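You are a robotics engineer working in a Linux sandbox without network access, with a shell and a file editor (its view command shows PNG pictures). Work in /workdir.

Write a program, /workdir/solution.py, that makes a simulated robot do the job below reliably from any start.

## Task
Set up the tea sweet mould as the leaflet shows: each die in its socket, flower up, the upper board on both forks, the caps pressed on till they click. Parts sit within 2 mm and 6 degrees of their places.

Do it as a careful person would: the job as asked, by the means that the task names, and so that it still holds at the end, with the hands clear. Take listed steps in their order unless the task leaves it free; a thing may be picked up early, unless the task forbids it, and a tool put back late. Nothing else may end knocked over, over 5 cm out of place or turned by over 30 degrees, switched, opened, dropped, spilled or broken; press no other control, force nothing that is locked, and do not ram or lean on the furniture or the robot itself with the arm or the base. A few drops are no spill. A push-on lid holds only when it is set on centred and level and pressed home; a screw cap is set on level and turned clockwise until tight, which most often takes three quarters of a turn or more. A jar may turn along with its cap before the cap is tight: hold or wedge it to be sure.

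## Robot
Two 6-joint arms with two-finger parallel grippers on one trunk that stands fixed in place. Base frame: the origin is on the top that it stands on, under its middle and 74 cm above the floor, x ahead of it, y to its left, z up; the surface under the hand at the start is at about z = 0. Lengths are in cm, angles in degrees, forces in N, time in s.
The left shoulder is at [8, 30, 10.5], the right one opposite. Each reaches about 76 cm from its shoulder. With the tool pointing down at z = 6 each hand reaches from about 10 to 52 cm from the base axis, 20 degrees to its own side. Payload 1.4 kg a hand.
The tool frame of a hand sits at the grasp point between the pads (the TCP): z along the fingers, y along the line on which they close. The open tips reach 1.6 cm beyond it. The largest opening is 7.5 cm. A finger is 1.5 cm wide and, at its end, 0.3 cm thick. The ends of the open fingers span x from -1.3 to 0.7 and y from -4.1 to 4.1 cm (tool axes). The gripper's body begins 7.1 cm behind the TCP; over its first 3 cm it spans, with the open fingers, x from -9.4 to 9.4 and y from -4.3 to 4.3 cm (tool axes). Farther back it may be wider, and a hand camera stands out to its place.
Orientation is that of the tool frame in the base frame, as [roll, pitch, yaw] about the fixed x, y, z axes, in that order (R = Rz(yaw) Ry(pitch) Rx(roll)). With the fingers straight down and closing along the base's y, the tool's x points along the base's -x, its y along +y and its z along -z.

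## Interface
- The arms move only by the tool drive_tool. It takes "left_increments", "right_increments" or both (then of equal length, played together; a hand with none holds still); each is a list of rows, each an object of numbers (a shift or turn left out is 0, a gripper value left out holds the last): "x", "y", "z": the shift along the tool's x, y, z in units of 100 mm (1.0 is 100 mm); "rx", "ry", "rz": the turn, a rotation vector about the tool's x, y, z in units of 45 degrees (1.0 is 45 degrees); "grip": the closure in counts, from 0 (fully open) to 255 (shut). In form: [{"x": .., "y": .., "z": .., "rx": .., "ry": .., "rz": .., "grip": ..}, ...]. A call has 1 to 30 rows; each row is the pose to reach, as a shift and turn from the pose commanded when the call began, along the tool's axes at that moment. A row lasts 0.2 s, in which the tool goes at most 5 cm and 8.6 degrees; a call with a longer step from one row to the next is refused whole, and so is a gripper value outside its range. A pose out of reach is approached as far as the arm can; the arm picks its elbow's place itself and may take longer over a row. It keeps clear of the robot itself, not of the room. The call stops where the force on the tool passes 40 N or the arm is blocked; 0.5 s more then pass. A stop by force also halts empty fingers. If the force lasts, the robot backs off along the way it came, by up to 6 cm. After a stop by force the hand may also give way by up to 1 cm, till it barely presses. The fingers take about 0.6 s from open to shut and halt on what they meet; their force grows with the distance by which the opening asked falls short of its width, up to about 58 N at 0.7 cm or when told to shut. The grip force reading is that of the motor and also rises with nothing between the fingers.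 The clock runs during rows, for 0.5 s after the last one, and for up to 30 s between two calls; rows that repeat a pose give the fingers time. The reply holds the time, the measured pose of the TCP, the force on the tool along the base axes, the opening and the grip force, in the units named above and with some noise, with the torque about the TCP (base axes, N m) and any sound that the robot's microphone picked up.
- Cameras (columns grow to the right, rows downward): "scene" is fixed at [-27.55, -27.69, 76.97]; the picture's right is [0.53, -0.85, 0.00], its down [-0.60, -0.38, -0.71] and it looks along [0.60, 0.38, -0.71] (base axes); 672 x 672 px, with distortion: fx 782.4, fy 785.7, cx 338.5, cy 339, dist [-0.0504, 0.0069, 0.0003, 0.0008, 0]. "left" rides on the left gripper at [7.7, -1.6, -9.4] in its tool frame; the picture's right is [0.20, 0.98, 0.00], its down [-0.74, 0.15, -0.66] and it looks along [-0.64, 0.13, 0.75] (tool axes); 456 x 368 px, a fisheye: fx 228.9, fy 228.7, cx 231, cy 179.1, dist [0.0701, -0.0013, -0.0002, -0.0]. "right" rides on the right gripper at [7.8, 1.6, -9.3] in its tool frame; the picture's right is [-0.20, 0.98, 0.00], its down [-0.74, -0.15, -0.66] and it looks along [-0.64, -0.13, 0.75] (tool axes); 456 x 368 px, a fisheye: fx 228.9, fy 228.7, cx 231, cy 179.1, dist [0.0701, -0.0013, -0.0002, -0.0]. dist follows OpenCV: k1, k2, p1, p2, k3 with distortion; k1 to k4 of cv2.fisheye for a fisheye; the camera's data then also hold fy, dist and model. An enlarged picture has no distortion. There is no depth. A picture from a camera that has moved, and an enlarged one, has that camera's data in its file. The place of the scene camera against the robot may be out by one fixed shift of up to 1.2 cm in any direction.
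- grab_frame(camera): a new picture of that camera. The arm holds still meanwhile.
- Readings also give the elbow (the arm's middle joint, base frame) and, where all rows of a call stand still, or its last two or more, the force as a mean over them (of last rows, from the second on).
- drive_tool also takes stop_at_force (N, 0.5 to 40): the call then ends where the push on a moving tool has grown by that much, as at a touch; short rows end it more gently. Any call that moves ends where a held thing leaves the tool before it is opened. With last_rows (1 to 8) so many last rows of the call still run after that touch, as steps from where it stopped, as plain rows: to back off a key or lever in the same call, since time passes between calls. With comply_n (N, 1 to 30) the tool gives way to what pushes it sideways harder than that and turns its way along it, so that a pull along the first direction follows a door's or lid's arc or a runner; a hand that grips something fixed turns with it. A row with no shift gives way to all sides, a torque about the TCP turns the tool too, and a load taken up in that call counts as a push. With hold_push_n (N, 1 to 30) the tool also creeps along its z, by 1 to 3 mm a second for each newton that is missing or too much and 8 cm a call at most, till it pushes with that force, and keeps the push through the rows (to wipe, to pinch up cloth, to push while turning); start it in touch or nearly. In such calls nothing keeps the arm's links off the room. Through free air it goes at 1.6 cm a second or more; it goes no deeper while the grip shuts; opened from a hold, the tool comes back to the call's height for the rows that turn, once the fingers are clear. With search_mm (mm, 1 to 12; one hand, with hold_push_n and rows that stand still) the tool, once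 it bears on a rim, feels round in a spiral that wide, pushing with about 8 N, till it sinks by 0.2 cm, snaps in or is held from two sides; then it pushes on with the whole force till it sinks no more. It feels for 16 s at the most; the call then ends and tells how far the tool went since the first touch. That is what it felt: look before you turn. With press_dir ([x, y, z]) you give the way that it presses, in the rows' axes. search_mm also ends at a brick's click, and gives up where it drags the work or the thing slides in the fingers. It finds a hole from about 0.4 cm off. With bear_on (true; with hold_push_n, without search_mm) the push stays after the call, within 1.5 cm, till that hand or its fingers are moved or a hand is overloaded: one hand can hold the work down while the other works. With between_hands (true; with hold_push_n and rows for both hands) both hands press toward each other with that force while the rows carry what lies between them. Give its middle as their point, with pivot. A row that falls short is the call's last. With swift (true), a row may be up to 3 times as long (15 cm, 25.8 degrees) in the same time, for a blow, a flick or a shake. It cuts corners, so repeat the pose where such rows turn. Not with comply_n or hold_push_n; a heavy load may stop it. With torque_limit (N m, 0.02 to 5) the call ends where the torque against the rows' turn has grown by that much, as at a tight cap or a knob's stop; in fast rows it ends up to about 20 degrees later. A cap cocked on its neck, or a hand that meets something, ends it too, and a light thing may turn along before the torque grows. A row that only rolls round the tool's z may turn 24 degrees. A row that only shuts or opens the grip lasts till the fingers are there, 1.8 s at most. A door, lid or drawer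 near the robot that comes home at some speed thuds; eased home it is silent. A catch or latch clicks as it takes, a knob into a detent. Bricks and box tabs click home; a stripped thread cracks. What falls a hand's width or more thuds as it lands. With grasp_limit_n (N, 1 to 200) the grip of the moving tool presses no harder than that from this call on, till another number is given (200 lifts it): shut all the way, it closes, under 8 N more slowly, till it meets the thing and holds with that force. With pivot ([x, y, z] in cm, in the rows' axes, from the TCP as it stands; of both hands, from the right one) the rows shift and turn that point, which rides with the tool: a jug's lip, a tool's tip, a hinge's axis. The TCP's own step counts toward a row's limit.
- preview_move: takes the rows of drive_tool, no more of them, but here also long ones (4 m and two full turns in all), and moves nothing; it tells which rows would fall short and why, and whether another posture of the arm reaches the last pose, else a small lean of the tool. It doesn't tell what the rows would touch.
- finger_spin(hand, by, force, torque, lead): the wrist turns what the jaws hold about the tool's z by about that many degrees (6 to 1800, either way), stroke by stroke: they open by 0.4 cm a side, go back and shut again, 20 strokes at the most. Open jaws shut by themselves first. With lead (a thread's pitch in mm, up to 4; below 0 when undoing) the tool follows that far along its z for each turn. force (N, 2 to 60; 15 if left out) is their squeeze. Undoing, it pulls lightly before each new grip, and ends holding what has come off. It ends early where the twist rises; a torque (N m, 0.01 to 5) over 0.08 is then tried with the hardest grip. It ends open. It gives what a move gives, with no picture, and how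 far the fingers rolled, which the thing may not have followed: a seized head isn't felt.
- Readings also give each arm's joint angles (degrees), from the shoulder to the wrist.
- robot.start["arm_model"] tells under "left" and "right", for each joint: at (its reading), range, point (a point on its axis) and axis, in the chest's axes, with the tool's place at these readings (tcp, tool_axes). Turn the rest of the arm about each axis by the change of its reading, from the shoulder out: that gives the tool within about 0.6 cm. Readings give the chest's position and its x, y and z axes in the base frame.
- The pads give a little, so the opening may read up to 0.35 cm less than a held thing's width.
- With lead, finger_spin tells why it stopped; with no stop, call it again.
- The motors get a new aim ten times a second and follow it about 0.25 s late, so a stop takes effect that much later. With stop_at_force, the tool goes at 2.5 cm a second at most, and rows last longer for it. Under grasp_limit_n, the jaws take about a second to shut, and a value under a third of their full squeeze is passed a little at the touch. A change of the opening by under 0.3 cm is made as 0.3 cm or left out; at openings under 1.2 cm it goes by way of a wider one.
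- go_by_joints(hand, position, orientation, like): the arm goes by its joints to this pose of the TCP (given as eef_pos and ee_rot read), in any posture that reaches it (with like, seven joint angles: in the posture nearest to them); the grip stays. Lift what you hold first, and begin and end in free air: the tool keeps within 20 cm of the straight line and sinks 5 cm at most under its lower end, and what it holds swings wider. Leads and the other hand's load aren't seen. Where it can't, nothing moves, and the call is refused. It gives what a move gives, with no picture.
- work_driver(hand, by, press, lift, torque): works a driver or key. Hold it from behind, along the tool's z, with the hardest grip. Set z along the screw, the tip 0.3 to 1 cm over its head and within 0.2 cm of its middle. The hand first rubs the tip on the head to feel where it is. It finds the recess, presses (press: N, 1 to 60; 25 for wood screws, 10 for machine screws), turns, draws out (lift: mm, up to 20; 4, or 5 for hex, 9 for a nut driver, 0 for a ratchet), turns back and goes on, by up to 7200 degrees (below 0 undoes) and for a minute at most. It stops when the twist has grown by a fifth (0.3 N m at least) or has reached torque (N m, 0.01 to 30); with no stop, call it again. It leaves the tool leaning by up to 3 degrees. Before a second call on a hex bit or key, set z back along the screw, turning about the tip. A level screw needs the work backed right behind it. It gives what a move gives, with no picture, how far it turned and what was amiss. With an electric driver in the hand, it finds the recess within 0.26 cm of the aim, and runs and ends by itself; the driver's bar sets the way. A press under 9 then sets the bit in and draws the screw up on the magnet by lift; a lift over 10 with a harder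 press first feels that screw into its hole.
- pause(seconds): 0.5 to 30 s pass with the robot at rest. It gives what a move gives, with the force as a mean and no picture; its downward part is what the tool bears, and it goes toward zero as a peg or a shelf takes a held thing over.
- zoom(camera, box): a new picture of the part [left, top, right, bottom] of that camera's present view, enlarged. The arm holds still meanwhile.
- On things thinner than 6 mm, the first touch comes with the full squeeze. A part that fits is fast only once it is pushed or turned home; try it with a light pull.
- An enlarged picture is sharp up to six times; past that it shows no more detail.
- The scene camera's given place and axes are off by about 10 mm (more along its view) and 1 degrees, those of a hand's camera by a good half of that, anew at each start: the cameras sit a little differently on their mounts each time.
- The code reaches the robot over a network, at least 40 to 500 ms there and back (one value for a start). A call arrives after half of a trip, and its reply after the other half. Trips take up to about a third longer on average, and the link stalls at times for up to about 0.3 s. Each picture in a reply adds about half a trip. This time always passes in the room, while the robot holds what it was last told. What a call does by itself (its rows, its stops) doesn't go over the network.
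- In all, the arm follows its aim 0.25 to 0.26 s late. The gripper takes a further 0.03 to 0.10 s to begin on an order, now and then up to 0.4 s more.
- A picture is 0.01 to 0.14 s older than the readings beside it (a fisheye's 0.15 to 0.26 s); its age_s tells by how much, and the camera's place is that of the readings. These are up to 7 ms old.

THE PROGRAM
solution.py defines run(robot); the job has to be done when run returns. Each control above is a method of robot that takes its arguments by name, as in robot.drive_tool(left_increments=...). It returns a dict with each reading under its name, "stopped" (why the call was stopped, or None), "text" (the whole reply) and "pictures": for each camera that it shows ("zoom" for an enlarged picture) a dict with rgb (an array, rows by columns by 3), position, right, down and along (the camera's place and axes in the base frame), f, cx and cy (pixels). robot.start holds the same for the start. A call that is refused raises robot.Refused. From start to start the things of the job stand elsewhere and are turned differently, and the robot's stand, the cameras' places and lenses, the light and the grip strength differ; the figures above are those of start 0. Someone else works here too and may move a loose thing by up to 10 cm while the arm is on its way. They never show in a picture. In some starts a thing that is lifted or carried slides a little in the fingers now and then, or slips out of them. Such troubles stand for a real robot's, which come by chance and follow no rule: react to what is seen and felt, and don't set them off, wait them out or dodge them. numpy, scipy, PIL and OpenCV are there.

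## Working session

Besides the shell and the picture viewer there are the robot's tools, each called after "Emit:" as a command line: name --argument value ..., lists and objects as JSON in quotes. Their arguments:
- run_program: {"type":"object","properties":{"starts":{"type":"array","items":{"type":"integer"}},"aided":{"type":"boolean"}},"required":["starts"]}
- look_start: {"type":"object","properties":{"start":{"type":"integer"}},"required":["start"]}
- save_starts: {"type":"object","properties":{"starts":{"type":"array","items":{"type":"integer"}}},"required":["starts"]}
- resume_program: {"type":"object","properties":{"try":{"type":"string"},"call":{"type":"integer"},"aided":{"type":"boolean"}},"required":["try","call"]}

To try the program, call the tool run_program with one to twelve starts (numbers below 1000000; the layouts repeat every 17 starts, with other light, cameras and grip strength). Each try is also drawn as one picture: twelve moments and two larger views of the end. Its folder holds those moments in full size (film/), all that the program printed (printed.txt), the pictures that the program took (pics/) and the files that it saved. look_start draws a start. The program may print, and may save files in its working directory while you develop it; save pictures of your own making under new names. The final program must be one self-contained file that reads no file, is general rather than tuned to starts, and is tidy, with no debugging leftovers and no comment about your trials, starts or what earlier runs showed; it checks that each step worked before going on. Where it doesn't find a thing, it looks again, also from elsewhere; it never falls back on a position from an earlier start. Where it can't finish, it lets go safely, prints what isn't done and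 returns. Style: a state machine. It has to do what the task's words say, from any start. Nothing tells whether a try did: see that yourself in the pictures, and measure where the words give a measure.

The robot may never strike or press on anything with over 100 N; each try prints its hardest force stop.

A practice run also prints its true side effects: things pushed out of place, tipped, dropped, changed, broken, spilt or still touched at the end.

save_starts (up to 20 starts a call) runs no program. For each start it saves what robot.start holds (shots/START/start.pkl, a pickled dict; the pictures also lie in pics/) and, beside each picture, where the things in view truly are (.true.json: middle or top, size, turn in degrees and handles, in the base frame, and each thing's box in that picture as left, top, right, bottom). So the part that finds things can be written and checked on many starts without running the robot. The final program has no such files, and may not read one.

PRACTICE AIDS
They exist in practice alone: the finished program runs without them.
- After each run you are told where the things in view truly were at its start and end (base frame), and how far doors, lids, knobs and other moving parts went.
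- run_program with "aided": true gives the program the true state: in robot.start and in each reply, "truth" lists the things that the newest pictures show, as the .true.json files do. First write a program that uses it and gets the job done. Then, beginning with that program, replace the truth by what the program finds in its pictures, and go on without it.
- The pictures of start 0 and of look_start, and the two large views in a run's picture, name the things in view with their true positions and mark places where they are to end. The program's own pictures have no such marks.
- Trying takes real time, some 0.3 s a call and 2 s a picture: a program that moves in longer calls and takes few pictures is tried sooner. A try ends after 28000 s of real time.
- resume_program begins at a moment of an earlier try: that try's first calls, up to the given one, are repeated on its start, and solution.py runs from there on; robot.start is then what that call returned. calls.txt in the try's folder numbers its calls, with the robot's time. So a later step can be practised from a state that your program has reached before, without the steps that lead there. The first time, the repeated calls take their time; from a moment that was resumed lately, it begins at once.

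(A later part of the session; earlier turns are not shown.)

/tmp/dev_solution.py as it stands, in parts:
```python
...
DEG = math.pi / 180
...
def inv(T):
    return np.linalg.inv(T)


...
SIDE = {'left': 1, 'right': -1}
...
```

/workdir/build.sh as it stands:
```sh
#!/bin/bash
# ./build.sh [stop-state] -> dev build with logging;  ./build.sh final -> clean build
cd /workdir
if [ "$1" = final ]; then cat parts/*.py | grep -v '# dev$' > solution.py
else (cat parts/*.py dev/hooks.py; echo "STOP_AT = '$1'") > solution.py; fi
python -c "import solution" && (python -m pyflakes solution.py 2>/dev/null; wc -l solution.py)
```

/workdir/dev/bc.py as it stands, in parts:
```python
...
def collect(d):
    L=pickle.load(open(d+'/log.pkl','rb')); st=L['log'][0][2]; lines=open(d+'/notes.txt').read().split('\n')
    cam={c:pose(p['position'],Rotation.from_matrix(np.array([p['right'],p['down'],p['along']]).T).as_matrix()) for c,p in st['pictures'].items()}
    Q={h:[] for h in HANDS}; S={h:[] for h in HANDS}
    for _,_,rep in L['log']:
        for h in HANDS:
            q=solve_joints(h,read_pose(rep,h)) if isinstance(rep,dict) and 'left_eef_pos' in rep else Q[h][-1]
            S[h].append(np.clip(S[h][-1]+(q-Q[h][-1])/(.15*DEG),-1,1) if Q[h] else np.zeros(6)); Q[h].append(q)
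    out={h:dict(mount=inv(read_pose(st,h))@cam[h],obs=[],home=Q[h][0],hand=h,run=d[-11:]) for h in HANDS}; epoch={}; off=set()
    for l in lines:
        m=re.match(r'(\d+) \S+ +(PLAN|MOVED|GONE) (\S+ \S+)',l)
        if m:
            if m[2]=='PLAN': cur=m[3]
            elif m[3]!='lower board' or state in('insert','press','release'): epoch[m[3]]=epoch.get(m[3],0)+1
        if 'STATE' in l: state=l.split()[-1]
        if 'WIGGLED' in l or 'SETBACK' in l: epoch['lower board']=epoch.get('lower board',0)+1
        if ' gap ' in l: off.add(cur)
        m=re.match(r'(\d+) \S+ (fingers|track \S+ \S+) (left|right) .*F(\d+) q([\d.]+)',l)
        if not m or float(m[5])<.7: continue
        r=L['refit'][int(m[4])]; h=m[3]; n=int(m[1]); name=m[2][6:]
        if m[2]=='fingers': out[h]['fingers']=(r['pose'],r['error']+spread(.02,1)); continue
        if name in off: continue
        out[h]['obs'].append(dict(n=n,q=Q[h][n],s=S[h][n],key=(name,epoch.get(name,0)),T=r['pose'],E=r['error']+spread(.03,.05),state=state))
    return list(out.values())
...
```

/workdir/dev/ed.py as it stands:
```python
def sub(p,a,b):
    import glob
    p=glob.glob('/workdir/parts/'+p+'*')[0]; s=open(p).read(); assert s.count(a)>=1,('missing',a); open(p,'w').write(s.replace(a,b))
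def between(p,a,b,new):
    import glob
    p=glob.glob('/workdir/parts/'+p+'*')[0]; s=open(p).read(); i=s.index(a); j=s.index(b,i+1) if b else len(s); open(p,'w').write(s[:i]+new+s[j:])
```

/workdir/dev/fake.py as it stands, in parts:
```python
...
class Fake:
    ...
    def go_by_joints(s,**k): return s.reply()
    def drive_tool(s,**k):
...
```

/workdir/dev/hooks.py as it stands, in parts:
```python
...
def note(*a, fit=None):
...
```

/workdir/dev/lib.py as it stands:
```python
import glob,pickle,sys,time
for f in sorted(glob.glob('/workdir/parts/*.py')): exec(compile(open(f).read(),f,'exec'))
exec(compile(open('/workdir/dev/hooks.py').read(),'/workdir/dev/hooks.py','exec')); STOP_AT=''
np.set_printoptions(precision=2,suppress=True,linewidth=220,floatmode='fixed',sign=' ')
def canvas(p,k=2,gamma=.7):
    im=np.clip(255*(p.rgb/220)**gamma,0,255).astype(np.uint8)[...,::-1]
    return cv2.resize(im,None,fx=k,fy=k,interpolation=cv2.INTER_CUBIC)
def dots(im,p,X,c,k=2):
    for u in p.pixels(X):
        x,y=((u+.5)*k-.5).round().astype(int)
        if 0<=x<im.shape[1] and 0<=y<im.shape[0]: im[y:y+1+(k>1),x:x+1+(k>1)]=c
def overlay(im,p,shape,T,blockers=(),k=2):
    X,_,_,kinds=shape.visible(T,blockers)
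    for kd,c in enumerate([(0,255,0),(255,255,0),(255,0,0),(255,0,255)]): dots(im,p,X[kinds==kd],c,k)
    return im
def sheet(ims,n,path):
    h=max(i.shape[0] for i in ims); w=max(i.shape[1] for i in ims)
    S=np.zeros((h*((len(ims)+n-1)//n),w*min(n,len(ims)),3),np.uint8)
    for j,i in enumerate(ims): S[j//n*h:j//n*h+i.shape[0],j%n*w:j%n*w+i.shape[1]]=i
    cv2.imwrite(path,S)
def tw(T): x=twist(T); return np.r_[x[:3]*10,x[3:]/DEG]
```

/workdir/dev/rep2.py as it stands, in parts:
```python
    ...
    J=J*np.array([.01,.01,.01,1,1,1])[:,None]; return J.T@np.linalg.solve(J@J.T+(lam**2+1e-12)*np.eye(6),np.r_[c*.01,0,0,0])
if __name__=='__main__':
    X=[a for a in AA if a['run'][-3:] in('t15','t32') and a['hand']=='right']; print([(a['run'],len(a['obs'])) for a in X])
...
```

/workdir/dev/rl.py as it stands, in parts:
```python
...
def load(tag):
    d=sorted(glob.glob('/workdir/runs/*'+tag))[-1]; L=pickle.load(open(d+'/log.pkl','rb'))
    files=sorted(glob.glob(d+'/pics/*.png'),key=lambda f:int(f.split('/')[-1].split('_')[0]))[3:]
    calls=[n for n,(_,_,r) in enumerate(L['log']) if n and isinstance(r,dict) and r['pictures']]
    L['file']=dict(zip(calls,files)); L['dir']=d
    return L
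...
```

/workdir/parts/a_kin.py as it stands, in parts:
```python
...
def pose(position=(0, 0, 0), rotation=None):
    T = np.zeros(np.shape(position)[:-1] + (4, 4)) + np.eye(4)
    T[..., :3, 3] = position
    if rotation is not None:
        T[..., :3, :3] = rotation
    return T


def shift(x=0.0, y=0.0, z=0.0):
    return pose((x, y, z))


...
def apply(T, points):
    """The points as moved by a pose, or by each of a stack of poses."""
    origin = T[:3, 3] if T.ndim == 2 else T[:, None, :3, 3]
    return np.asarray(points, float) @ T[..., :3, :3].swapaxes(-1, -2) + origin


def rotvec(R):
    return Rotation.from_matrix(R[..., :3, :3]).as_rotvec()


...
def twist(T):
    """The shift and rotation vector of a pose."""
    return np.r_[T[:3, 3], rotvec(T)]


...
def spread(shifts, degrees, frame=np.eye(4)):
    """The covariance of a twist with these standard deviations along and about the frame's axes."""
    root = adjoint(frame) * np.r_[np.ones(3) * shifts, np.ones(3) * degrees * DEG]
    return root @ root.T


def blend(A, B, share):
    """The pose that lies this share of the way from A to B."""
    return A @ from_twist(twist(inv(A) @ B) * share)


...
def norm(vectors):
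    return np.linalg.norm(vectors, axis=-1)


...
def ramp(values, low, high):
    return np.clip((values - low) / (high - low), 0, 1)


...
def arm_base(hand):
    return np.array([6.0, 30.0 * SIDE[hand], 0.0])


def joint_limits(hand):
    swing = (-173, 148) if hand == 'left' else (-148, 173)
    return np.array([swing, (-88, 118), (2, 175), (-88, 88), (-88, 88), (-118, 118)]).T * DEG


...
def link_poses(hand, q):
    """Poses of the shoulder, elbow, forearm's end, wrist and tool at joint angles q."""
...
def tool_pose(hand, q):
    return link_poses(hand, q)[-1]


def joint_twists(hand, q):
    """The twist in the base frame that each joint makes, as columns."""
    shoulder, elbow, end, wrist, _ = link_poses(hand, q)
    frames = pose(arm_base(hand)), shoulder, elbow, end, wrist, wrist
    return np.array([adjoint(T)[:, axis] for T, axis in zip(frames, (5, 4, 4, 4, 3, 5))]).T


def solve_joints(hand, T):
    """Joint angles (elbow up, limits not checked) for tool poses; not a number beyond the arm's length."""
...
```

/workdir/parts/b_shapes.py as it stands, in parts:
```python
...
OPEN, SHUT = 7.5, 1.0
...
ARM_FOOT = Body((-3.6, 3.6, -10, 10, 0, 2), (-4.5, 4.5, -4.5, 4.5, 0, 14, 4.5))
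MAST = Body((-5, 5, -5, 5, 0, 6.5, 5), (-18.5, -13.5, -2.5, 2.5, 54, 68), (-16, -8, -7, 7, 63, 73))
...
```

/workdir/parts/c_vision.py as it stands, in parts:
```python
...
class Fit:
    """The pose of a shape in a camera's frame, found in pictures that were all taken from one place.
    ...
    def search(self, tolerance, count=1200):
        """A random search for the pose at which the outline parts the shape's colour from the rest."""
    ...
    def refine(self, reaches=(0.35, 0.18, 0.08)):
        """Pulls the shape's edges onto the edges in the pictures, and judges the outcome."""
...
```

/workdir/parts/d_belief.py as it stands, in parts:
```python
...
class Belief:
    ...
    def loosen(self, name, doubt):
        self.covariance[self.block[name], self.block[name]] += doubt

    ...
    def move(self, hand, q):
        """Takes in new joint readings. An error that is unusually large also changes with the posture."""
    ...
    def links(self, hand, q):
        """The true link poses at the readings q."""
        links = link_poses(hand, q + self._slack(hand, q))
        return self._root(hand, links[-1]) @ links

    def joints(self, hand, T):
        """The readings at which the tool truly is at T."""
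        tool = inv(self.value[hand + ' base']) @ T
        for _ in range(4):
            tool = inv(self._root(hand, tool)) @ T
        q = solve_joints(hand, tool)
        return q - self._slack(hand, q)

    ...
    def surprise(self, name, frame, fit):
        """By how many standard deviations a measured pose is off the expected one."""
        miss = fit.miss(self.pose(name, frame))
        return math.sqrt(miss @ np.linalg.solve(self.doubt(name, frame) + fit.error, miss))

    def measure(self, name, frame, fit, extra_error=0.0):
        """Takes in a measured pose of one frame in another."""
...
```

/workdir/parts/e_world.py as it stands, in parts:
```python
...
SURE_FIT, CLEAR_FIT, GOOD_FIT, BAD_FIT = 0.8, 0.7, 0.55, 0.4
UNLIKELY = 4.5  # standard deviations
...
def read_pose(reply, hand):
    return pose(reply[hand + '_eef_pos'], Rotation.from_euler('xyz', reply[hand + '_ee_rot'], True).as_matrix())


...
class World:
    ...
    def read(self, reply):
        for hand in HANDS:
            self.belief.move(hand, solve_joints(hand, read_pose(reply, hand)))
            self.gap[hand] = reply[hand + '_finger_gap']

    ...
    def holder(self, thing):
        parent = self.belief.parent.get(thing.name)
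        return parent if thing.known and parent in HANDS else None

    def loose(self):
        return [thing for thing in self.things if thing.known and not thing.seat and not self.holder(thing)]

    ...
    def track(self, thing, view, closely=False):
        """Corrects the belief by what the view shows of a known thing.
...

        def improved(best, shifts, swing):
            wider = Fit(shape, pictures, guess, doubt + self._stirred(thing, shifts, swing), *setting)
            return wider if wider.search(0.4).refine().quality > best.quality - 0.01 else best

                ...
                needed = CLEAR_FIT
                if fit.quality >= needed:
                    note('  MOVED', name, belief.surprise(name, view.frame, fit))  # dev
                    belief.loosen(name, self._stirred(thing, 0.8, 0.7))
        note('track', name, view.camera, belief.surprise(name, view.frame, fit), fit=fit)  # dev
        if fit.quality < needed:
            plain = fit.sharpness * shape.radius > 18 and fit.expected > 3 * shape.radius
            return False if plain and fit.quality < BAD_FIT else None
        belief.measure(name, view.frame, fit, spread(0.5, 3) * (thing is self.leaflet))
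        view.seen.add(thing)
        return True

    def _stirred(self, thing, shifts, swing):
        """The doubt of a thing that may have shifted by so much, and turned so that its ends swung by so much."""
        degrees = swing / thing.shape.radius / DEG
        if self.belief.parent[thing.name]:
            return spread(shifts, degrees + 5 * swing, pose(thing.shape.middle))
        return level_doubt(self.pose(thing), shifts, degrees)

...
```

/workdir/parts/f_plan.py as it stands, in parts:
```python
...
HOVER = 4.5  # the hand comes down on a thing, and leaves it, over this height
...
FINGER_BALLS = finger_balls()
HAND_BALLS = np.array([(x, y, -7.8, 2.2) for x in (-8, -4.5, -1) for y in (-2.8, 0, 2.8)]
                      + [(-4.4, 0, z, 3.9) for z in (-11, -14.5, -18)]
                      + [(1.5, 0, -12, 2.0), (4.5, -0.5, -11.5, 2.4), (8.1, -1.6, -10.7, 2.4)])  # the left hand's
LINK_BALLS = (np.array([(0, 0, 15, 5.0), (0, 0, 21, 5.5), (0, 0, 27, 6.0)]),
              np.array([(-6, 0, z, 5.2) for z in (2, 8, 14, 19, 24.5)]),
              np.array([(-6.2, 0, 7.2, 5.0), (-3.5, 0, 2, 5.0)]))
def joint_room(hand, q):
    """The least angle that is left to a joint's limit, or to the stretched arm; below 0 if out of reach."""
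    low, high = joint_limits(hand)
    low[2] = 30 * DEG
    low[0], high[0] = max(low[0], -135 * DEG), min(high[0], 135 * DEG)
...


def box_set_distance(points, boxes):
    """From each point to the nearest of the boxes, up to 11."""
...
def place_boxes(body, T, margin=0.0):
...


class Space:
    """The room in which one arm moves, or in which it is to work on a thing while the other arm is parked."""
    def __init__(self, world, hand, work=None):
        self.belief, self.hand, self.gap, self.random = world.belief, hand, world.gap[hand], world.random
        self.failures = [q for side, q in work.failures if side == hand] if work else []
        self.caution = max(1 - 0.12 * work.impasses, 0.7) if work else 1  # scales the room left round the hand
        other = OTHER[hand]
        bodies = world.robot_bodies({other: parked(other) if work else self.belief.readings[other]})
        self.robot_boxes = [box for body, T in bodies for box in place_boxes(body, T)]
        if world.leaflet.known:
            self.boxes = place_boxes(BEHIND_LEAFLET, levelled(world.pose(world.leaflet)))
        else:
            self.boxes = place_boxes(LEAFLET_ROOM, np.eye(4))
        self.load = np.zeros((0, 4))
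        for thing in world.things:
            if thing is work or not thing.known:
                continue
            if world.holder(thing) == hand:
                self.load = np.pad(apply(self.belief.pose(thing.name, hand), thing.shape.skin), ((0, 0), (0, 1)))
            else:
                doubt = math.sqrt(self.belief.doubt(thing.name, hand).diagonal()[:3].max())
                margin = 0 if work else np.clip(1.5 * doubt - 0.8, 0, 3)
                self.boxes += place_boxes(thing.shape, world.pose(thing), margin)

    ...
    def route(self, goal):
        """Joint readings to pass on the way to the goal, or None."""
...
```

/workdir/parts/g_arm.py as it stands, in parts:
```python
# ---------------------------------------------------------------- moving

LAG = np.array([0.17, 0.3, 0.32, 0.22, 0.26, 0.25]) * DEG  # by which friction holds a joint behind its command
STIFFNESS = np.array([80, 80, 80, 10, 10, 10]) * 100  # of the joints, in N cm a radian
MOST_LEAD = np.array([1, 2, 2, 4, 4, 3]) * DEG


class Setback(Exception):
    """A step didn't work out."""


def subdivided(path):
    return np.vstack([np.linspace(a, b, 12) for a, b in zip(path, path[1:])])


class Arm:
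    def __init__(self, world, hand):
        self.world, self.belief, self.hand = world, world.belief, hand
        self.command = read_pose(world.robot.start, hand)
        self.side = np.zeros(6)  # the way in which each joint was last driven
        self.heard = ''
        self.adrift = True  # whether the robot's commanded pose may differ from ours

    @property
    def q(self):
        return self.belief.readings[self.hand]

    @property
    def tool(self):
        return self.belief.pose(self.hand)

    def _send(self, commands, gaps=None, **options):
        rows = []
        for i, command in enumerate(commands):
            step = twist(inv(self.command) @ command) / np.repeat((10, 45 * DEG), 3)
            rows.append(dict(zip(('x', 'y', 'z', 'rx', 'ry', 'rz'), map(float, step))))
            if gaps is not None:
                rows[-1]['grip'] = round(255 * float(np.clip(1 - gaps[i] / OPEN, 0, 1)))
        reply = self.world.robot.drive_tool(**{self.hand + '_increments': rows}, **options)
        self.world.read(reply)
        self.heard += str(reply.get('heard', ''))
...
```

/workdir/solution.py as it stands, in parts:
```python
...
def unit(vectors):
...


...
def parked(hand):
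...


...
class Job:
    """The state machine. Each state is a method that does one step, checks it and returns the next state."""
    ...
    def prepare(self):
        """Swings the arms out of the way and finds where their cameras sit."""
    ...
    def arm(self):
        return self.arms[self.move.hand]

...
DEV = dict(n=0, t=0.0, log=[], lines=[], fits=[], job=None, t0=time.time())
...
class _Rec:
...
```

```bash
cd /workdir; grep -B1 -A1 "MOVED upper" runs/01[58]*/notes.txt | grep -v "^--" | sed 's/notes.txt//; s/runs.//' | cut -c1-130 | head -42; grep -h "track upper" runs/018*/notes.txt | awk '{for(i=1;i<=NF;i++) if($i ~ /^q0/) print substr($i,1,4)}' | sort | uniq -c
```

```text
015_start12/-365 473s   first upper board left F180 q0.32 p0.00 e98 s38 [1.0 0.4 -3.7 -0.8 1.2 -0.3]
015_start12/:365 473s   MOVED upper board 20.33
015_start12/-365 473s track upper board left 1.46 F181 q0.99 p0.00 e95 s37 [-0.7 0.2 -7.2 -0.1 -0.5 -0.1]
015_start15/-47 68s   first upper board right F30 q0.70 p0.00 e121 s13 [0.9 4.4 -3.7 -1.8 -1.0 0.4]
015_start15/:47 68s   MOVED upper board 5.84
015_start15/-47 68s track upper board right 1.18 F31 q0.72 p0.00 e122 s13 [0.2 6.3 -1.0 0.1 -0.0 -0.2]
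015_start15/-98 136s   first upper board right F77 q0.31 p0.00 e33 s17 [0.2 -1.9 1.3 -0.5 0.4 0.7]
015_start15/:98 136s   MOVED upper board 14.21
015_start15/-98 136s track upper board right 3.01 F78 q0.82 p0.00 e41 s17 [10.4 12.6 -1.8 1.0 -0.0 1.1]
015_start15/-168 211s   first upper board right F122 q0.28 p0.00 e72 s26 [-0.7 -0.8 -0.6 -0.0 0.7 -0.5]
015_start15/:168 211s   MOVED upper board 7.80
015_start15/-168 211s track upper board right 1.83 F123 q0.98 p0.00 e69 s26 [-3.6 -6.0 -1.1 0.1 -0.2 -1.0]
015_start15/-259 330s   first upper board right F159 q0.97 p0.00 e136 s11 [-7.6 -4.4 0.3 -0.4 0.1 -0.1]
015_start15/:259 330s   MOVED upper board 6.30
015_start15/-259 330s track upper board right 1.30 F160 q0.98 p0.00 e136 s11 [-7.7 -4.3 0.4 -0.2 0.1 -0.1]
015_start15/-522 697s   first upper board right F288 q0.95 p0.00 e43 s32 [-1.0 -5.7 1.1 0.2 0.2 -0.5]
015_start15/:522 697s   MOVED upper board 5.61
015_start15/-522 697s track upper board right 1.23 F289 q0.95 p0.00 e43 s32 [-0.9 -5.9 1.6 0.2 -0.1 -0.6]
015_start5/-38 53s   first upper board left F29 q0.85 p0.00 e105 s14 [0.2 -2.1 0.2 -2.8 0.1 -0.1]
015_start5/:38 53s   MOVED upper board 7.14
015_start5/-38 53s track upper board left 6.53 F30 q0.85 p0.00 e105 s14 [0.2 -2.2 0.2 -3.0 0.1 -0.1]
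015_start8/-50 101s   first upper board right F43 q0.66 p0.00 e95 s12 [-0.4 -1.6 -0.4 -1.4 0.3 -0.4]
015_start8/:50 101s   MOVED upper board 5.63
015_start8/-50 101s track upper board right 3.98 F44 q0.67 p0.00 e95 s12 [-0.5 -1.9 -0.5 -1.8 0.3 -0.4]
018_start15/-608 782s   first upper board right F278 q0.76 p0.00 e52 s45 [-0.4 0.0 -0.4 -0.1 2.0 0.0]
018_start15/:608 782s   MOVED upper board 7.70
018_start15/-608 782s track upper board right 0.42 F279 q0.77 p0.00 e52 s45 [-0.6 0.1 -0.4 0.0 2.5 0.1]
018_start32/-746 1070s   first upper board right F323 q0.99 p0.00 e102 s39 [-0.4 -0.0 0.1 0.0 1.3 0.1]
018_start32/:746 1070s   MOVED upper board 8.86
018_start32/-746 1070s track upper board right 0.23 F324 q0.99 p0.00 e102 s39 [-0.4 0.0 0.2 0.0 1.3 0.1]
018_start32/-879 1254s   first upper board right F361 q0.99 p0.00 e103 s39 [-0.4 0.0 0.1 -0.0 1.2 0.0]
018_start32/:879 1254s   MOVED upper board 8.17
018_start32/-879 1254s track upper board right 0.21 F362 q0.99 p0.00 e103 s39 [-0.4 0.0 0.2 0.0 1.2 0.0]
018_start32/-926 1312s   first upper board right F370 q0.99 p0.00 e103 s40 [-0.4 0.0 0.2 0.0 1.3 -0.1]
018_start32/:926 1312s   MOVED upper board 9.09
018_start32/-926 1312s track upper board right 0.23 F371 q0.99 p0.00 e103 s40 [-0.5 0.0 0.2 0.0 1.4 -0.1]
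018_start32/-995 1419s   first upper board right F394 q0.62 p0.00 e73 s68 [-0.5 0.2 0.1 -0.1 0.0 0.1]
018_start32/:995 1419s   MOVED upper board 91.68
018_start32/-995 1419s track upper board right 4.18 F395 q0.65 p0.00 e61 s57 [-6.3 11.7 -18.0 -10.9 11.3 9.1]
018_start32/-1007 1437s   first upper board right F398 q0.64 p0.00 e67 s56 [-0.6 0.2 0.8 0.4 -0.4 -0.0]
018_start32/:1007 1437s   MOVED upper board 5.36
018_start32/-1007 1437s track upper board right 0.81 F399 q0.63 p0.00 e70 s58 [6.6 0.8 0.4 -0.5 -0.4 -0.1]
     12 q0.0
      5 q0.1
      1 q0.3
      2 q0.5
     13 q0.6
     22 q0.7
     33 q0.8
    289 q0.9
```

```bash
cd /workdir/dev && cat > e2.py <<'E'
from ed import *
between('e','        def improved(best','        belief.measure(name, view.frame, fit, spread(0.5, 3)','''        def unexpected(fit):
            return belief.surprise(name, view.frame, fit) > UNLIKELY

        def merit(fit):
            return min(fit.quality, BAD_FIT) if fit.quality < CLEAR_FIT and unexpected(fit) else fit.quality

        def improved(fit, shifts, swing):
            wider = Fit(shape, pictures, guess, doubt + self._stirred(thing, shifts, swing), *setting)
            return wider if merit(wider.search(0.4).refine()) > merit(fit) - 0.01 else fit

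        best = Fit(shape, pictures, guess, doubt, *setting).refine()
        best = improved(best, 0, 0) if vague else best
        if best.quality < CLEAR_FIT or unexpected(best):
            if not closely and not view.enlarged:
                return self.track(thing, view, closely=True)
            note('  first', name, view.camera, fit=best)  # dev
            for stir in ((0.5, 0.05), (0.4, 0.4), (0.8, 0.7)):
                best = improved(best, *stir)
                if best.quality > SURE_FIT:
                    break
        note('track', name, view.camera, belief.surprise(name, view.frame, best), fit=best)  # dev
        if merit(best) < GOOD_FIT:
            plain = best.sharpness * shape.radius > 18 and best.expected > 3 * shape.radius
            return False if plain and best.quality < BAD_FIT else None
        if unexpected(best):
            note('  MOVED', name)  # dev
            belief.loosen(name, self._stirred(thing, 0.8, 0.7))
''')
sub('e','belief.measure(name, view.frame, fit, spread(0.5, 3)','belief.measure(name, view.frame, best, spread(0.5, 3)')
sub('e','''    def loose(self):''','''    def laden(self, hand):
        return any(self.holder(thing) == hand for thing in self.things)

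    def loose(self):''')
sub('f','''        self.robot_boxes = [box''','''        if world.laden(other):  # that hand is yet to come down
            bodies += [(body, shift(z=-HOVER) @ T) for body, T in bodies]
        self.robot_boxes = [box''')
open('/workdir/parts/g_arm.py','w').write('''# ---------------------------------------------------------------- moving

LAG = np.array([0.11, 0.2, 0.2, 0.16, 0.17, 0.16]) * DEG  # by which friction holds a joint behind its command
STIFFNESS = np.array([80, 80, 80, 10, 10, 10]) * 100  # of the joints, in N cm a radian
MOST_LEAD = np.array([1, 2, 2, 4, 4, 3]) * DEG


class Setback(Exception):
    """A step didn't work out."""


def subdivided(path):
    return np.vstack([np.linspace(a, b, 12) for a, b in zip(path, path[1:])])


class Arm:
    def __init__(self, world, hand):
        self.world, self.belief, self.hand = world, world.belief, hand
        self.command = read_pose(world.robot.start, hand)
        self.goal = self.q  # the readings at which the last move was to end
        self.side = np.zeros(6)  # the way in which each joint was last driven
        self.lead = np.zeros(6)  # by which the command runs ahead to bear the load
        self.heard = ''
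        self.adrift = True  # whether the robot's commanded pose may differ from ours

    @property
    def q(self):
        return self.belief.readings[self.hand]

    @property
    def tool(self):
        return self.belief.pose(self.hand)

    def _send(self, commands, gaps=None):
        rows = []
        for i, command in enumerate(commands):
            step = twist(inv(self.command) @ command) / np.repeat((10, 45 * DEG), 3)
            rows.append(dict(zip(('x', 'y', 'z', 'rx', 'ry', 'rz'), map(float, step))))
            if gaps is not None:
                rows[-1]['grip'] = round(255 * float(np.clip(1 - gaps[i] / OPEN, 0, 1)))
        reply = self.world.robot.drive_tool(**{self.hand + '_increments': rows})
        self.world.read(reply)
        self.heard += str(reply.get('heard', ''))
        short = [re.match(r'row (\\d+)', str(text)) for key, text in reply.items() if 'out of reach' in key]
        self.command = commands[int(short[0][1]) - 1 if any(short) else -1]
        if reply['stopped']:
            self.command = read_pose(reply, self.hand)
        if reply['stopped'] or short:
            self.adrift = True
            raise Setback(reply['stopped'] or 'a pose was out of reach')

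    def _play(self, path):
        """Commands these joint angles, one in a row, with rows put in where a step is too long."""
        low, high = joint_limits(self.hand)
        poses = tool_pose(self.hand, np.clip(path, low + DEG / 2, high - DEG / 2))
        commands = []
        for before, after in zip([self.command, *poses], poses):
            step = twist(inv(before) @ after)
            count = int(max(norm(step[:3]) / 4.8, norm(step[3:]) / (8.3 * DEG))) + 1
            commands += [blend(before, after, (row + 1) / count) for row in range(count)]
        for start in range(0, len(commands), 30):
            self._send(commands[start:start + 30])

    def anchor(self):
        """Makes the pose that the robot holds for commanded agree with ours again. Needs free air."""
        angles = Rotation.from_matrix(self.command[:3, :3]).as_euler('xyz', True)
        try:
            self.world.read(self.world.robot.go_by_joints(
                hand=self.hand, position=self.command[:3, 3].tolist(), orientation=angles.tolist()))
            self.adrift = False
        except self.world.robot.Refused:
            self.command = tool_pose(self.hand, self.q + LAG * self.side + self.lead)

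    def follow(self, path, pace):
        """Passes the joint readings of the path, by at most the pace in a row. A push fades out on the way."""
        path = subdivided(path)
        tools = tool_pose(self.hand, path)
        steps = np.maximum(norm(np.diff(tools[:, :3, 3], axis=0)), 30 * norm(rotvec(inv(tools[:-1]) @ tools[1:])))
        way = np.r_[0, np.cumsum(steps + 1e-9)]
        push = np.nan_to_num(solve_joints(self.hand, self.command) - path[0] - LAG * self.side - self.lead)
        time = np.linspace(0, 1, math.ceil(max(1.5 * way[-1] / pace, abs(push).max() / (2 * DEG))) + 2)
        share = time - np.sin(2 * math.pi * time) / (4 * math.pi)
        path = np.array([np.interp(share * way[-1], way, angles) for angles in path.T]).T
        commands = []
        for before, q, done in zip(path, path[1:], share[1:]):
            self.side = np.clip(self.side + (q - before) / (0.04 * DEG), -1, 1)
            commands.append(q + LAG * self.side + self.lead + push * (1 - done))
        self.goal = path[-1]
        self._play(commands + commands[-1:])

    def learn(self):
        """Takes in by how much the last move, in free air, fell short. A small miss is mostly chance."""
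        miss = norm((tool_pose(self.hand, self.goal) - tool_pose(self.hand, self.q))[:3, 3])
        gain = 0.35 + 0.6 * ramp(miss, 0.25, 0.6)
        self.lead = np.clip(self.lead + gain * (self.goal - self.q), -MOST_LEAD, MOST_LEAD)
        self.goal = self.q

    def relax(self):
        """Lets the command fall back to where the arm is, so that it neither bears nor presses on anything."""
        self.lead, self.side = np.zeros((2, 6))
        self.follow([self.q, self.q], 1.0)

    def cross(self, path, pace=3.8):
        """Follows a path through free air. If it is stopped, other than by a lost load, the arm goes back."""
        try:
            self.follow(path, pace)
        except Setback:
            if self.world.gap[self.hand] > SHUT:
                path = subdivided(path)
                self.follow([self.q, *path[max(norm(path - self.q).argmin() - 1, 0)::-1]], pace / 2)
            raise

    def travel(self, goal, pace=3.8):
        """Goes round the obstacles to these joint readings."""
        if not joint_room(self.hand, goal) > 0:
            raise Setback('a pose is out of reach')
        if abs(goal - self.q).max() > 1.5 * DEG:
            path = Space(self.world, self.hand).route(goal)
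            if path is None:
                raise Setback('no way is free')
            note('travel', self.hand, len(path), goal / DEG)  # dev
            self.cross(path, pace)
        if self.adrift:
            self.anchor()

    def glide(self, tool, pace=1.0):
        """Takes the tool straight to a true pose."""
        start = self.tool
        path = self.belief.joints(self.hand, np.array([blend(start, tool, share) for share in np.linspace(0, 1, 6)]))
        if np.isnan(path).any():
            raise Setback('a pose is out of reach')
        low, high = joint_limits(self.hand)
        self.follow(np.clip(path - path[0] + self.q, low + DEG, high - DEG), pace)

    def lift(self, height, pace=1.0):
        """Takes the tool straight up, or by the shoulder if that is out of reach."""
        tool = shift(z=height) @ self.tool
        if np.isnan(self.belief.joints(self.hand, tool)).any():
            tool = self.belief.links(self.hand, self.q - (0, height / 55, 0, 0, 0, 0))[-1]
        self.glide(tool, pace)

    def push(self, point, forces, torques=0.0):
        """Leans on a point with these forces and torques (N cm), one in a row. The last stays till the next move."""
        wrenches = np.c_[forces, np.cross(point, forces) + torques]
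        self._play(self.q + self.lead + wrenches @ joint_twists(self.hand, self.q) / STIFFNESS)

    def grip(self, *gaps):
        """Takes the fingers through these openings, one in a row."""
        self.lead = np.zeros(6)
        self._send([self.command] * (len(gaps) + 1), [*gaps, gaps[-1]])


''')
E
python e2.py; cd ..; grep -h "out of reach" runs/018*/notes.txt | cut -c1-260 | sort -k4 | uniq -f3 | head -8; grep -h -c WIGGLED runs/018*/notes.txt | tr '\n' ' '; grep -h -E "WIGGLED" runs/018*/notes.txt | cut -c1-100
```

```text
373 463s SETBACK a pose is out of reach
195 295s SETBACK a pose was out of reach
221 343s REPLY {'left hand out of reach, approached as far as the arm can': "row 2 (row 2: the arm would meet the robot's body; short by 0.4 cm and 0.0 degrees)"}
195 295s REPLY {'left hand out of reach, approached as far as the arm can': "row 3 (row 3: the arm would meet the robot's body; short by 0.4 cm and 0.0 degrees)"}
471 660s REPLY {'right hand out of reach, approached as far as the arm can': "row 7 (row 7: the arm would meet the robot's body; short by 0.4 cm and 1.0 degrees)"}
2 2 1 1 1 0 0 3 13 1 1 0 146 236s WIGGLED square die [0.3 0.7 0.7 0.1 0.0 0.3]
293 457s WIGGLED fork by the round die [0.2 -1.3 1.2 0.8 0.0 -1.1]
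611 787s WIGGLED upper board [2.1 0.8 -0.7 0.2 0.8 0.1]
696 893s WIGGLED cap by the diamond die [1.9 1.5 -0.9 0.0 -0.8 0.8]
245 333s WIGGLED oval die [0.2 -0.3 -0.1 -0.1 0.5 0.2]
287 356s WIGGLED fork by the diamond die [0.3 -0.1 0.0 -0.4 -0.3 -0.5]
142 212s WIGGLED oval die [-0.4 -0.5 0.6 -0.0 0.3 -0.2]
442 615s WIGGLED cap by the round die [0.5 1.1 5.8 13.0 -1.1 5.8]
454 636s WIGGLED cap by the round die [0.2 -6.6 10.1 -1.9 -0.1 1.5]
470 657s WIGGLED cap by the round die [0.4 0.9 0.6 -0.5 0.2 0.5]
119 179s WIGGLED hexagonal die [-0.2 -0.6 0.9 0.2 0.0 -0.5]
157 228s WIGGLED diamond die [-0.5 -0.8 0.8 -0.2 0.3 0.1]
648 952s WIGGLED fork by the diamond die [1.8 -1.2 4.2 1.3 -0.4 -1.0]
672 981s WIGGLED fork by the diamond die [-0.4 -1.2 0.8 -0.0 0.2 -0.3]
749 1076s WIGGLED upper board [-0.2 -0.3 27.0 2.6 0.0 0.0]
882 1261s WIGGLED upper board [-0.2 -0.4 26.5 2.6 -0.0 -0.2]
929 1319s WIGGLED upper board [-0.2 -0.1 26.7 2.3 -0.0 -0.2]
1041 1480s WIGGLED upper board [5.1 2.1 6.9 0.8 -1.5 -0.6]
1063 1508s WIGGLED upper board [8.0 3.1 9.6 0.7 -2.6 -0.1]
1081 1533s WIGGLED upper board [6.1 0.8 7.2 0.1 -1.2 0.0]
1103 1561s WIGGLED upper board [7.5 0.3 9.3 0.4 -2.3 -0.4]
1275 1815s WIGGLED upper board [-5.8 2.8 18.1 2.2 1.7 1.4]
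1499 2164s WIGGLED cap by the diamond die [0.8 0.6 1.9 0.4 -0.5 0.3]
219 364s WIGGLED diamond die [-0.2 -0.4 0.4 -0.3 -0.0 0.3]
183 280s WIGGLED oval die [0.2 -0.6 0.5 -0.0 -0.3 0.1]
```

```bash
cd /workdir/dev && grep -n -A3 "^MAST\|^ARM_FOOT" ../parts/b_shapes.py; cat > oor.py <<'E'
from lib import *
import re
for d in sorted(glob.glob('/workdir/runs/01[0-9]*')+glob.glob('/workdir/runs/0[2-9]*')):
    if len(sys.argv)>1 and not any(a in d for a in sys.argv[1:]): continue
    try:
        if 'out of reach,' not in open(d+'/notes.txt').read(): continue
    except: continue
    L=pickle.load(open(d+'/log.pkl','rb'))
    for n,(nm,k,r) in enumerate(L['log']):
        if isinstance(r,dict):
            for key in r:
                if 'out of reach' in key:
                    h=key.split()[0]; q=solve_joints(h,read_pose(r,h)); links=link_poses(h,q)
                    balls=np.vstack([FINGER_BALLS,HAND_BALLS*(1,SIDE[h],1,1)]); P=np.vstack([apply(links[-1],balls[:,:3])]+[apply(T,l[:,:3]) for T,l in zip(links,LINK_BALLS)]); B=np.vstack([balls,*LINK_BALLS])
                    dm=box_set_distance(P,place_boxes(MAST,np.eye(4)))-B[:,3]; df=(box_set_distance(P,place_boxes(ARM_FOOT,pose(arm_base(h))))-B[:,3]); i=dm.argmin()
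                    print(d[-11:],n,h,(q/DEG).round().astype(int),links[-1][:3,3].round(),'mast %.1f'%dm[i],B[i],P[i].round(),'foot %.1f'%df.min(),r[key][14:60])
E
python oor.py; grep -l preview_move *.py
```

```text
347:ARM_FOOT = Body((-3.6, 3.6, -10, 10, 0, 2), (-4.5, 4.5, -4.5, 4.5, 0, 14, 4.5))
348:MAST = Body((-5, 5, -5, 5, 0, 6.5, 5), (-18.5, -13.5, -2.5, 2.5, 54, 68), (-16, -8, -7, 7, 63, 73))
349:MAST.add_block(-2.3, 2.3, -2.3, 2.3, 0, 53, 2.3, shift(z=5) @ turn('y', -17 * DEG))
350-
351-
015_start12 177 left [-83 -14 143  66 -18  44] [ 15.00  21.00   5.00] mast 5.0 [  0.00   0.00  27.00   6.00] [  5.00  34.00  37.00] foot 3.8 the arm would meet the robot's body; short by 
015_start12 460 left [-82  49  55  58  -2  -7] [ 14.00 -20.00   4.00] mast 5.0 [  0.00   0.00  27.00   6.00] [  9.00   8.00  28.00] foot 5.0 the arm would meet the other arm; short by 0.5
/015_start4 196 left [-80 -30 140  63  -8 -42] [  8.00  17.00   6.00] mast 5.0 [  0.00   0.00  27.00   6.00] [  4.00  41.00  34.00] foot 3.9 the arm would meet the robot's body; short by 
/015_start4 219 left [-80 -30 141  63  -7 -42] [  8.00  17.00   6.00] mast 5.0 [  0.00   0.00  27.00   6.00] [  4.00  41.00  34.00] foot 3.7 the arm would meet the robot's body; short by 
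/015_start4 240 left [-78 -30 137  70 -10 -63] [  8.00  17.00   8.00] mast 5.0 [  0.00   0.00  27.00   6.00] [  4.00  41.00  34.00] foot 4.3 the arm would meet the robot's body; short by 
/015_start4 260 left [-93 -28 136  70   4  57] [  8.00  17.00   8.00] mast 5.0 [  0.00   0.00  27.00   6.00] [  7.00  41.00  34.00] foot 4.5 the arm would meet the robot's body; short by 
/015_start4 280 left [-84 -33 137  71 -15 -68] [  8.00  17.00   8.00] mast 5.0 [  0.00   0.00  27.00   6.00] [  5.00  43.00  33.00] foot 4.0 the arm would meet the robot's body; short by 
/015_start4 302 left [-89 -31 137  70   8  61] [  8.00  17.00   8.00] mast 5.0 [  0.00   0.00  27.00   6.00] [  6.00  42.00  34.00] foot 4.1 the arm would meet the robot's body; short by 
/015_start4 325 left [-94 -28 136  71   4  56] [  8.00  17.00   8.00] mast 5.0 [  0.00   0.00  27.00   6.00] [  7.00  41.00  34.00] foot 4.5 the arm would meet the robot's body; short by 
/015_start4 345 left [-85 -33 137  71 -15 -69] [  7.00  17.00   8.00] mast 5.0 [  0.00   0.00  27.00   6.00] [  5.00  43.00  33.00] foot 4.0 the arm would meet the robot's body; short by 
/015_start4 367 left [-85 -35 142  63 -11 -46] [  7.00  17.00   6.00] mast 5.0 [  0.00   0.00  27.00   6.00] [  5.00  43.00  33.00] foot 3.8 the arm would meet the robot's body; short by 
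/015_start4 391 left [-85 -34 142  63 -11 -46] [  7.00  17.00   6.00] mast 5.0 [  0.00   0.00  27.00   6.00] [  5.00  43.00  33.00] foot 3.9 the arm would meet the robot's body; short by 
/015_start4 411 left [-78 -31 137  74 -11 -85] [  8.00  17.00   8.00] mast 5.0 [  0.00   0.00  27.00   6.00] [  4.00  41.00  34.00] foot 4.2 the arm would meet the robot's body; short by 
/015_start4 426 right [ 85  30  74  58  12  36] [ 11.00  14.00   9.00] mast 3.7 [  8.10   1.60 -10.70   2.40] [  2.00   7.00  16.00] foot 5.0 : the arm would meet the other arm; short by 1
/015_start4 429 right [ 85  30  74  58  13  36] [ 11.00  14.00   9.00] mast 3.8 [  8.10   1.60 -10.70   2.40] [  2.00   7.00  16.00] foot 5.0 the arm would meet the other arm; short by 0.4
018_start31 471 right [ 49 -38 158  -1  14  10] [ 27.00 -10.00   9.00] mast 5.0 [  0.00   0.00  27.00   6.00] [ -4.00 -41.00  32.00] foot 3.7 the arm would meet the robot's body; short by 
/018_start4 195 left [-80 -30 140  64  -7 -42] [  8.00  17.00   6.00] mast 5.0 [  0.00   0.00  27.00   6.00] [  4.00  41.00  34.00] foot 3.9 the arm would meet the robot's body; short by 
/018_start4 221 left [-89 -31 137  70   8  61] [  8.00  17.00   8.00] mast 5.0 [  0.00   0.00  27.00   6.00] [  6.00  42.00  34.00] foot 4.1 the arm would meet the robot's body; short by 
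/018_start4 246 left [-78 -31 137  74 -11 -86] [  8.00  17.00   8.00] mast 5.0 [  0.00   0.00  27.00   6.00] [  4.00  42.00  34.00] foot 4.3 the arm would meet the robot's body; short by 
exp4.py
```

```bash
cd /workdir; grep -l preview_move runs/*/solution.py | head; d=$(dirname $(grep -l preview_move runs/*/solution.py | head -1)); head -c 1500 $d/printed.txt; grep -n "LINKS = " -A4 parts/b_shapes.py
```

```text
runs/004_start0/solution.py
runs/004_start12/solution.py
runs/004_start3/solution.py
runs/004_start5/solution.py
runs/004_start9/solution.py
runs/016_start3/solution.py
runs/017_start3/solution.py
0.8560576438903809 time: 7.5
left_eef_pos: [39.44, 29.73, 15.1]
left_ee_rot: [-179.8, -0.6, 179.9]
left_contact_force: [2.8, -0.1, 0.5]
left_moment: [0.01, 0.04, 0.02]
left_finger_gap: 7.49
left_grasp_force: 0.1
left_joint angles: [0.4, 25.3, 0.0, 67.6, 87.6, 89.8, 0.3]
left_elbow: [19.29, 29.92, 34.4]
left hand out of reach, approached as far as the arm can: row 2 (row 2: joint 4 at its end (1 is at the shoulder); short by 0.6 cm and 0.0 degrees)
right_eef_pos: [39.62, -29.61, 12.15]
right_ee_rot: [179.7, -1.6, -179.9]
right_contact_force: [0.4, 0.1, -0.1]
right_moment: [0.02, 0.01, -0.04]
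right_finger_gap: 7.49
right_grasp_force: 0.0
right_joint angles: [0.4, 25.9, 0.0, 73.8, 81.9, 89.7, 0.3]
right_elbow: [19.5, -29.88, 34.29]
left joints allow a turn about the tool's z of: [120.0, -120.0]
chest position: [-0.0, 0.01, 10.5]
chest axes: [[1.0, 0.0, 0.0], [0.0, 1.0, 0.0], [0.0, 0.0, 1.0]] ['stopped', 'text', 'time', 'left_eef_pos', 'left_ee_rot', 'left_contact_force', 'left_moment', 'left_finger_gap', 'left_grasp_force', 'left_joint angles', 'left_elbow', 'left hand out of reach, approached as far as the arm can', 'right_eef_pos', 'right_ee_rot', 'right_contact_force', 'right_moment', 'right_finger_gap', 'right_grasp_force', 'right_joint angles', 'right_elbow', "left joints allow a turn about the tool's z of", 'chest position', 'chest axes', 'truth', 'pictures'] []
left hand would fall short: row 1, 2 (row 1: joint 4 at its end (1 is at the shoulder); short by 10.0 cm and 0.0344:LINKS = (Body((-3.5, 3.5, -4, 4, -3.5, 30)), Body((-9.5, -2.5, -4, 4, -2, 28)), Body((-9.3, 3, -3.5, 3.5, -3, 10.7)))
345-LEAFLET_ROOM = Body((28, 95, -60, 60, 0, 27))  # where the leaflet may stand
346-BEHIND_LEAFLET = Body((-200, 200, 16, 100, 0, 150))  # the table ends there, so the arms keep out
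347-ARM_FOOT = Body((-3.6, 3.6, -10, 10, 0, 2), (-4.5, 4.5, -4.5, 4.5, 0, 14, 4.5))
348-MAST = Body((-5, 5, -5, 5, 0, 6.5, 5), (-18.5, -13.5, -2.5, 2.5, 54, 68), (-16, -8, -7, 7, 63, 73))
```

```bash
cd /workdir; cat > dev/exp7.py <<'E'


def run(robot):
    job=Job(_Rec(robot)); DEV['job']=job; job.prepare(); w=job.world; arm=job.arms['left']; h='left'
    rnd=np.random.default_rng(int(robot.start['pictures']['scene']['rgb'].sum())); out=[]; t0=time.time()
    lo,hi=joint_limits(h); q=rnd.uniform(lo,hi,(1500000,6))*(.8,1,1,1,.6,1); q=q[(abs(q[:,1:4].sum(1)-170*DEG)<60*DEG)&(joint_room(h,q)>2*DEG)&(q[:,0]<30*DEG)]
    T=tool_pose(h,q); p=T[:,:3,3]; ok=(p[:,2]>1)&(p[:,2]<11)&(T[:,2,2]<-.5)&(abs(T[:,2,1])<.4)&(p[:,0]>3); q,T,p=q[ok],T[ok],p[ok]
    groups=[np.flatnonzero(m) for m in ((norm(p[:,:2]-(6,30))<20)&(norm(p[:,:2]-(6,30))>6),q[:,2]>150*DEG,(norm(p[:,:2]-(6,-30))<18),(norm(p[:,:2])<16))]
    while len(out)<700 and time.time()-t0<900:
        g=len(out)%4; i=rnd.choice(groups[g]); b=q[i]
        away=unit(np.r_[p[i,:2]-((6,30),(6,30),(6,-30),(0,0))[g],0]); a=solve_joints(h,pose(9*away+(0,0,4))@T[i])
        if not joint_room(h,a)>0: continue
        top=np.r_[a[0],parked(h)[1:4],a[4:]]
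        path=np.vstack([np.linspace(arm.q,top,6)[1:],np.linspace(top,a,6)[1:],np.linspace(a,b,21)[1:]])
        rows=[dict(zip(('x','y','z','rx','ry','rz'),map(float,twist(inv(arm.command)@c)/np.repeat((10,45*DEG),3)))) for c in tool_pose(h,path)]
        try: r=robot.preview_move(left_increments=rows)['text']
        except robot.Refused as e: r='REFUSED '+str(e)
        out.append((g,path,r))
    pickle.dump(out,open('probe.pkl','wb')); print(len(out),time.time()-t0)
E
./build.sh; cat dev/exp7.py >> solution.py
```

```text
2149 solution.py
```

Emit:
run_program --starts '[3,4]'

```text
start 3: the program ran to its end; ended at 326 s after 712 calls; force stops 0; side effects: none; picture: runs/019_start3/film.png
truly, at the start (base frame, cm): lower die board middle [39.3, -3.4, 4.3], turned -87.0 degrees; round sweet die middle [30.8, 9.6, 2.0], turned 167.0 degrees; square sweet die middle [49.4, 15.3, 2.0], turned 165.0 degrees; oval sweet die middle [51.0, -2.5, 2.0], turned 13.0 degrees; hexagonal sweet die middle [57.7, 17.7, 2.0], turned -178.0 degrees; diamond sweet die middle [21.4, 17.1, 2.0], turned 162.0 degrees; upper cup board middle [15.4, -4.8, 1.2], turned -82.0 degrees; spacer fork middle [47.1, -29.7, 0.8], turned -77.0 degrees; spacer fork middle [34.1, -33.5, 0.8], turned 35.0 degrees; red post cap middle [27.9, -1.8, 1.1], turned -73.0 degrees; red post cap middle [29.6, -15.1, 1.1], turned 54.0 degrees; sweet mould leaflet middle [65.5, -9.0, 13.3], turned -91.0 degrees
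truly, at the end (base frame, cm): lower die board middle [39.3, -3.4, 4.3], turned -87.0 degrees; round sweet die middle [30.8, 9.6, 2.0], turned 167.0 degrees; square sweet die middle [49.4, 15.3, 2.0], turned 165.0 degrees; oval sweet die middle [51.0, -2.5, 2.0], turned 13.0 degrees; hexagonal sweet die middle [57.7, 17.7, 2.0], turned -178.0 degrees; diamond sweet die middle [21.4, 17.1, 2.0], turned 162.0 degrees; upper cup board middle [15.4, -4.8, 1.2], turned -82.0 degrees; spacer fork middle [47.1, -29.7, 0.8], turned -77.0 degrees; spacer fork middle [34.1, -33.5, 0.8], turned 35.0 degrees; red post cap middle [27.9, -1.8, 1.1], turned -73.0 degrees; red post cap middle [29.6, -15.1, 1.1], turned 54.0 degrees
700 231.82589888572693

start 4: the program ran to its end; ended at 175 s after 712 calls; force stops 0; side effects: none; picture: runs/019_start4/film.png
truly, at the start (base frame, cm): lower die board middle [36.4, 0.8, 4.3], turned -100.0 degrees; round sweet die middle [7.0, 16.4, 2.0], turned 130.0 degrees; square sweet die middle [33.3, 38.3, 2.0], turned 87.0 degrees; oval sweet die middle [51.7, 16.1, 2.0], turned -147.0 degrees; hexagonal sweet die middle [12.4, 4.7, 2.0], turned -74.0 degrees; diamond sweet die middle [16.1, -7.7, 2.0], turned 112.0 degrees; upper cup board middle [23.4, -0.9, 1.2], turned -85.0 degrees; spacer fork middle [26.5, -39.5, 0.8], turned 9.0 degrees; spacer fork middle [41.6, -24.2, 0.8], turned -88.0 degrees; red post cap middle [47.2, -34.8, 1.1], turned -19.0 degrees; red post cap middle [12.7, -17.2, 1.1], turned 98.0 degrees; sweet mould leaflet middle [61.9, -9.2, 13.3], turned -84.0 degrees
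truly, at the end (base frame, cm): lower die board middle [36.4, 0.8, 4.3], turned -100.0 degrees; round sweet die middle [7.0, 16.4, 2.0], turned 130.0 degrees; square sweet die middle [33.3, 38.3, 2.0], turned 87.0 degrees; oval sweet die middle [51.7, 16.1, 2.0], turned -147.0 degrees; diamond sweet die middle [16.1, -7.7, 2.0], turned 112.0 degrees; upper cup board middle [23.4, -0.9, 1.2], turned -85.0 degrees; spacer fork middle [26.5, -39.5, 0.8], turned 9.0 degrees; spacer fork middle [41.6, -24.2, 0.8], turned -88.0 degrees; red post cap middle [47.2, -34.8, 1.1], turned -19.0 degrees; red post cap middle [12.7, -17.2, 1.1], turned 98.0 degrees
700 170.70539665222168
```

```bash
cd /workdir/dev; cat > pv.py <<'E'
from lib import *
import re,collections
D=sum((pickle.load(open(f,'rb')) for f in glob.glob('/workdir/runs/019*/probe.pkl')),[])
if __name__=='__main__':
    print(*[d[2][:300] for d in D[:6]],sep='\n')
    print(collections.Counter((g,re.sub(r'.*row \d+: |;.*','',r.split('\n')[0])[:40]) for g,_,r in D))
E
python pv.py
```

```text
left hand would fall short: row 16, 17, 18, 19, 20, 21, 22, 23, 24, 25, 26, 27, 28, 29, 30 (row 16: the arm would meet the robot's body; short by 0.5 cm and 0.0 degrees; no clear posture reaches the last pose from here)
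left hand would fall short: row 29, 30 (row 29: the arm would meet the robot's body; short by 0.5 cm and 0.0 degrees; no clear posture reaches the last pose from here; it does with the tool turned by [-15.0, 23.0, -12.0] degrees about the base axes)
left hand would fall short: row 7, 8, 9, 10, 11, 12, 13, 14, 15, 16, 17, 18, 19, 20, 21, 22, 23, 24, 25, 26, 27, 28, 29, 30 (row 7: the arm would meet the robot's body; short by 0.8 cm and 0.0 degrees; no clear posture reaches the last pose from here)
left hand would fall short: row 11, 12, 13, 14, 15, 16, 17, 18, 19, 20, 21, 22, 23, 24, 25, 26, 27, 28, 29, 30 (row 11: the arm would meet the robot's body; short by 0.5 cm and 1.0 degrees; no clear posture reaches the last pose from here; it does with the tool turned by [1.0, 21.0, -21.0] degrees a
every row is in reach
every row is in reach
Counter({(1, "the arm would meet the robot's body"): 226, (0, "the arm would meet the robot's body"): 187, (3, 'every row is in reach'): 133, (2, 'joint 4 at its end (1 is at the shoulder'): 127, (3, "the arm would meet the robot's body"): 125, (0, 'every row is in reach'): 108, (2, "the arm would meet the robot's body"): 86, (3, 'joint 4 at its end (1 is at the shoulder'): 86, (1, 'every row is in reach'): 78, (2, 'every row is in reach'): 77, (2, 'the arm would meet the other arm'): 60, (0, 'joint 4 at its end (1 is at the shoulder'): 52, (1, 'joint 4 at its end (1 is at the shoulder'): 44, (3, 'the arm would meet the other arm'): 6, (0, 'joint 6 at its end (1 is at the shoulder'): 3, (1, 'joint 6 at its end (1 is at the shoulder'): 2})
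```

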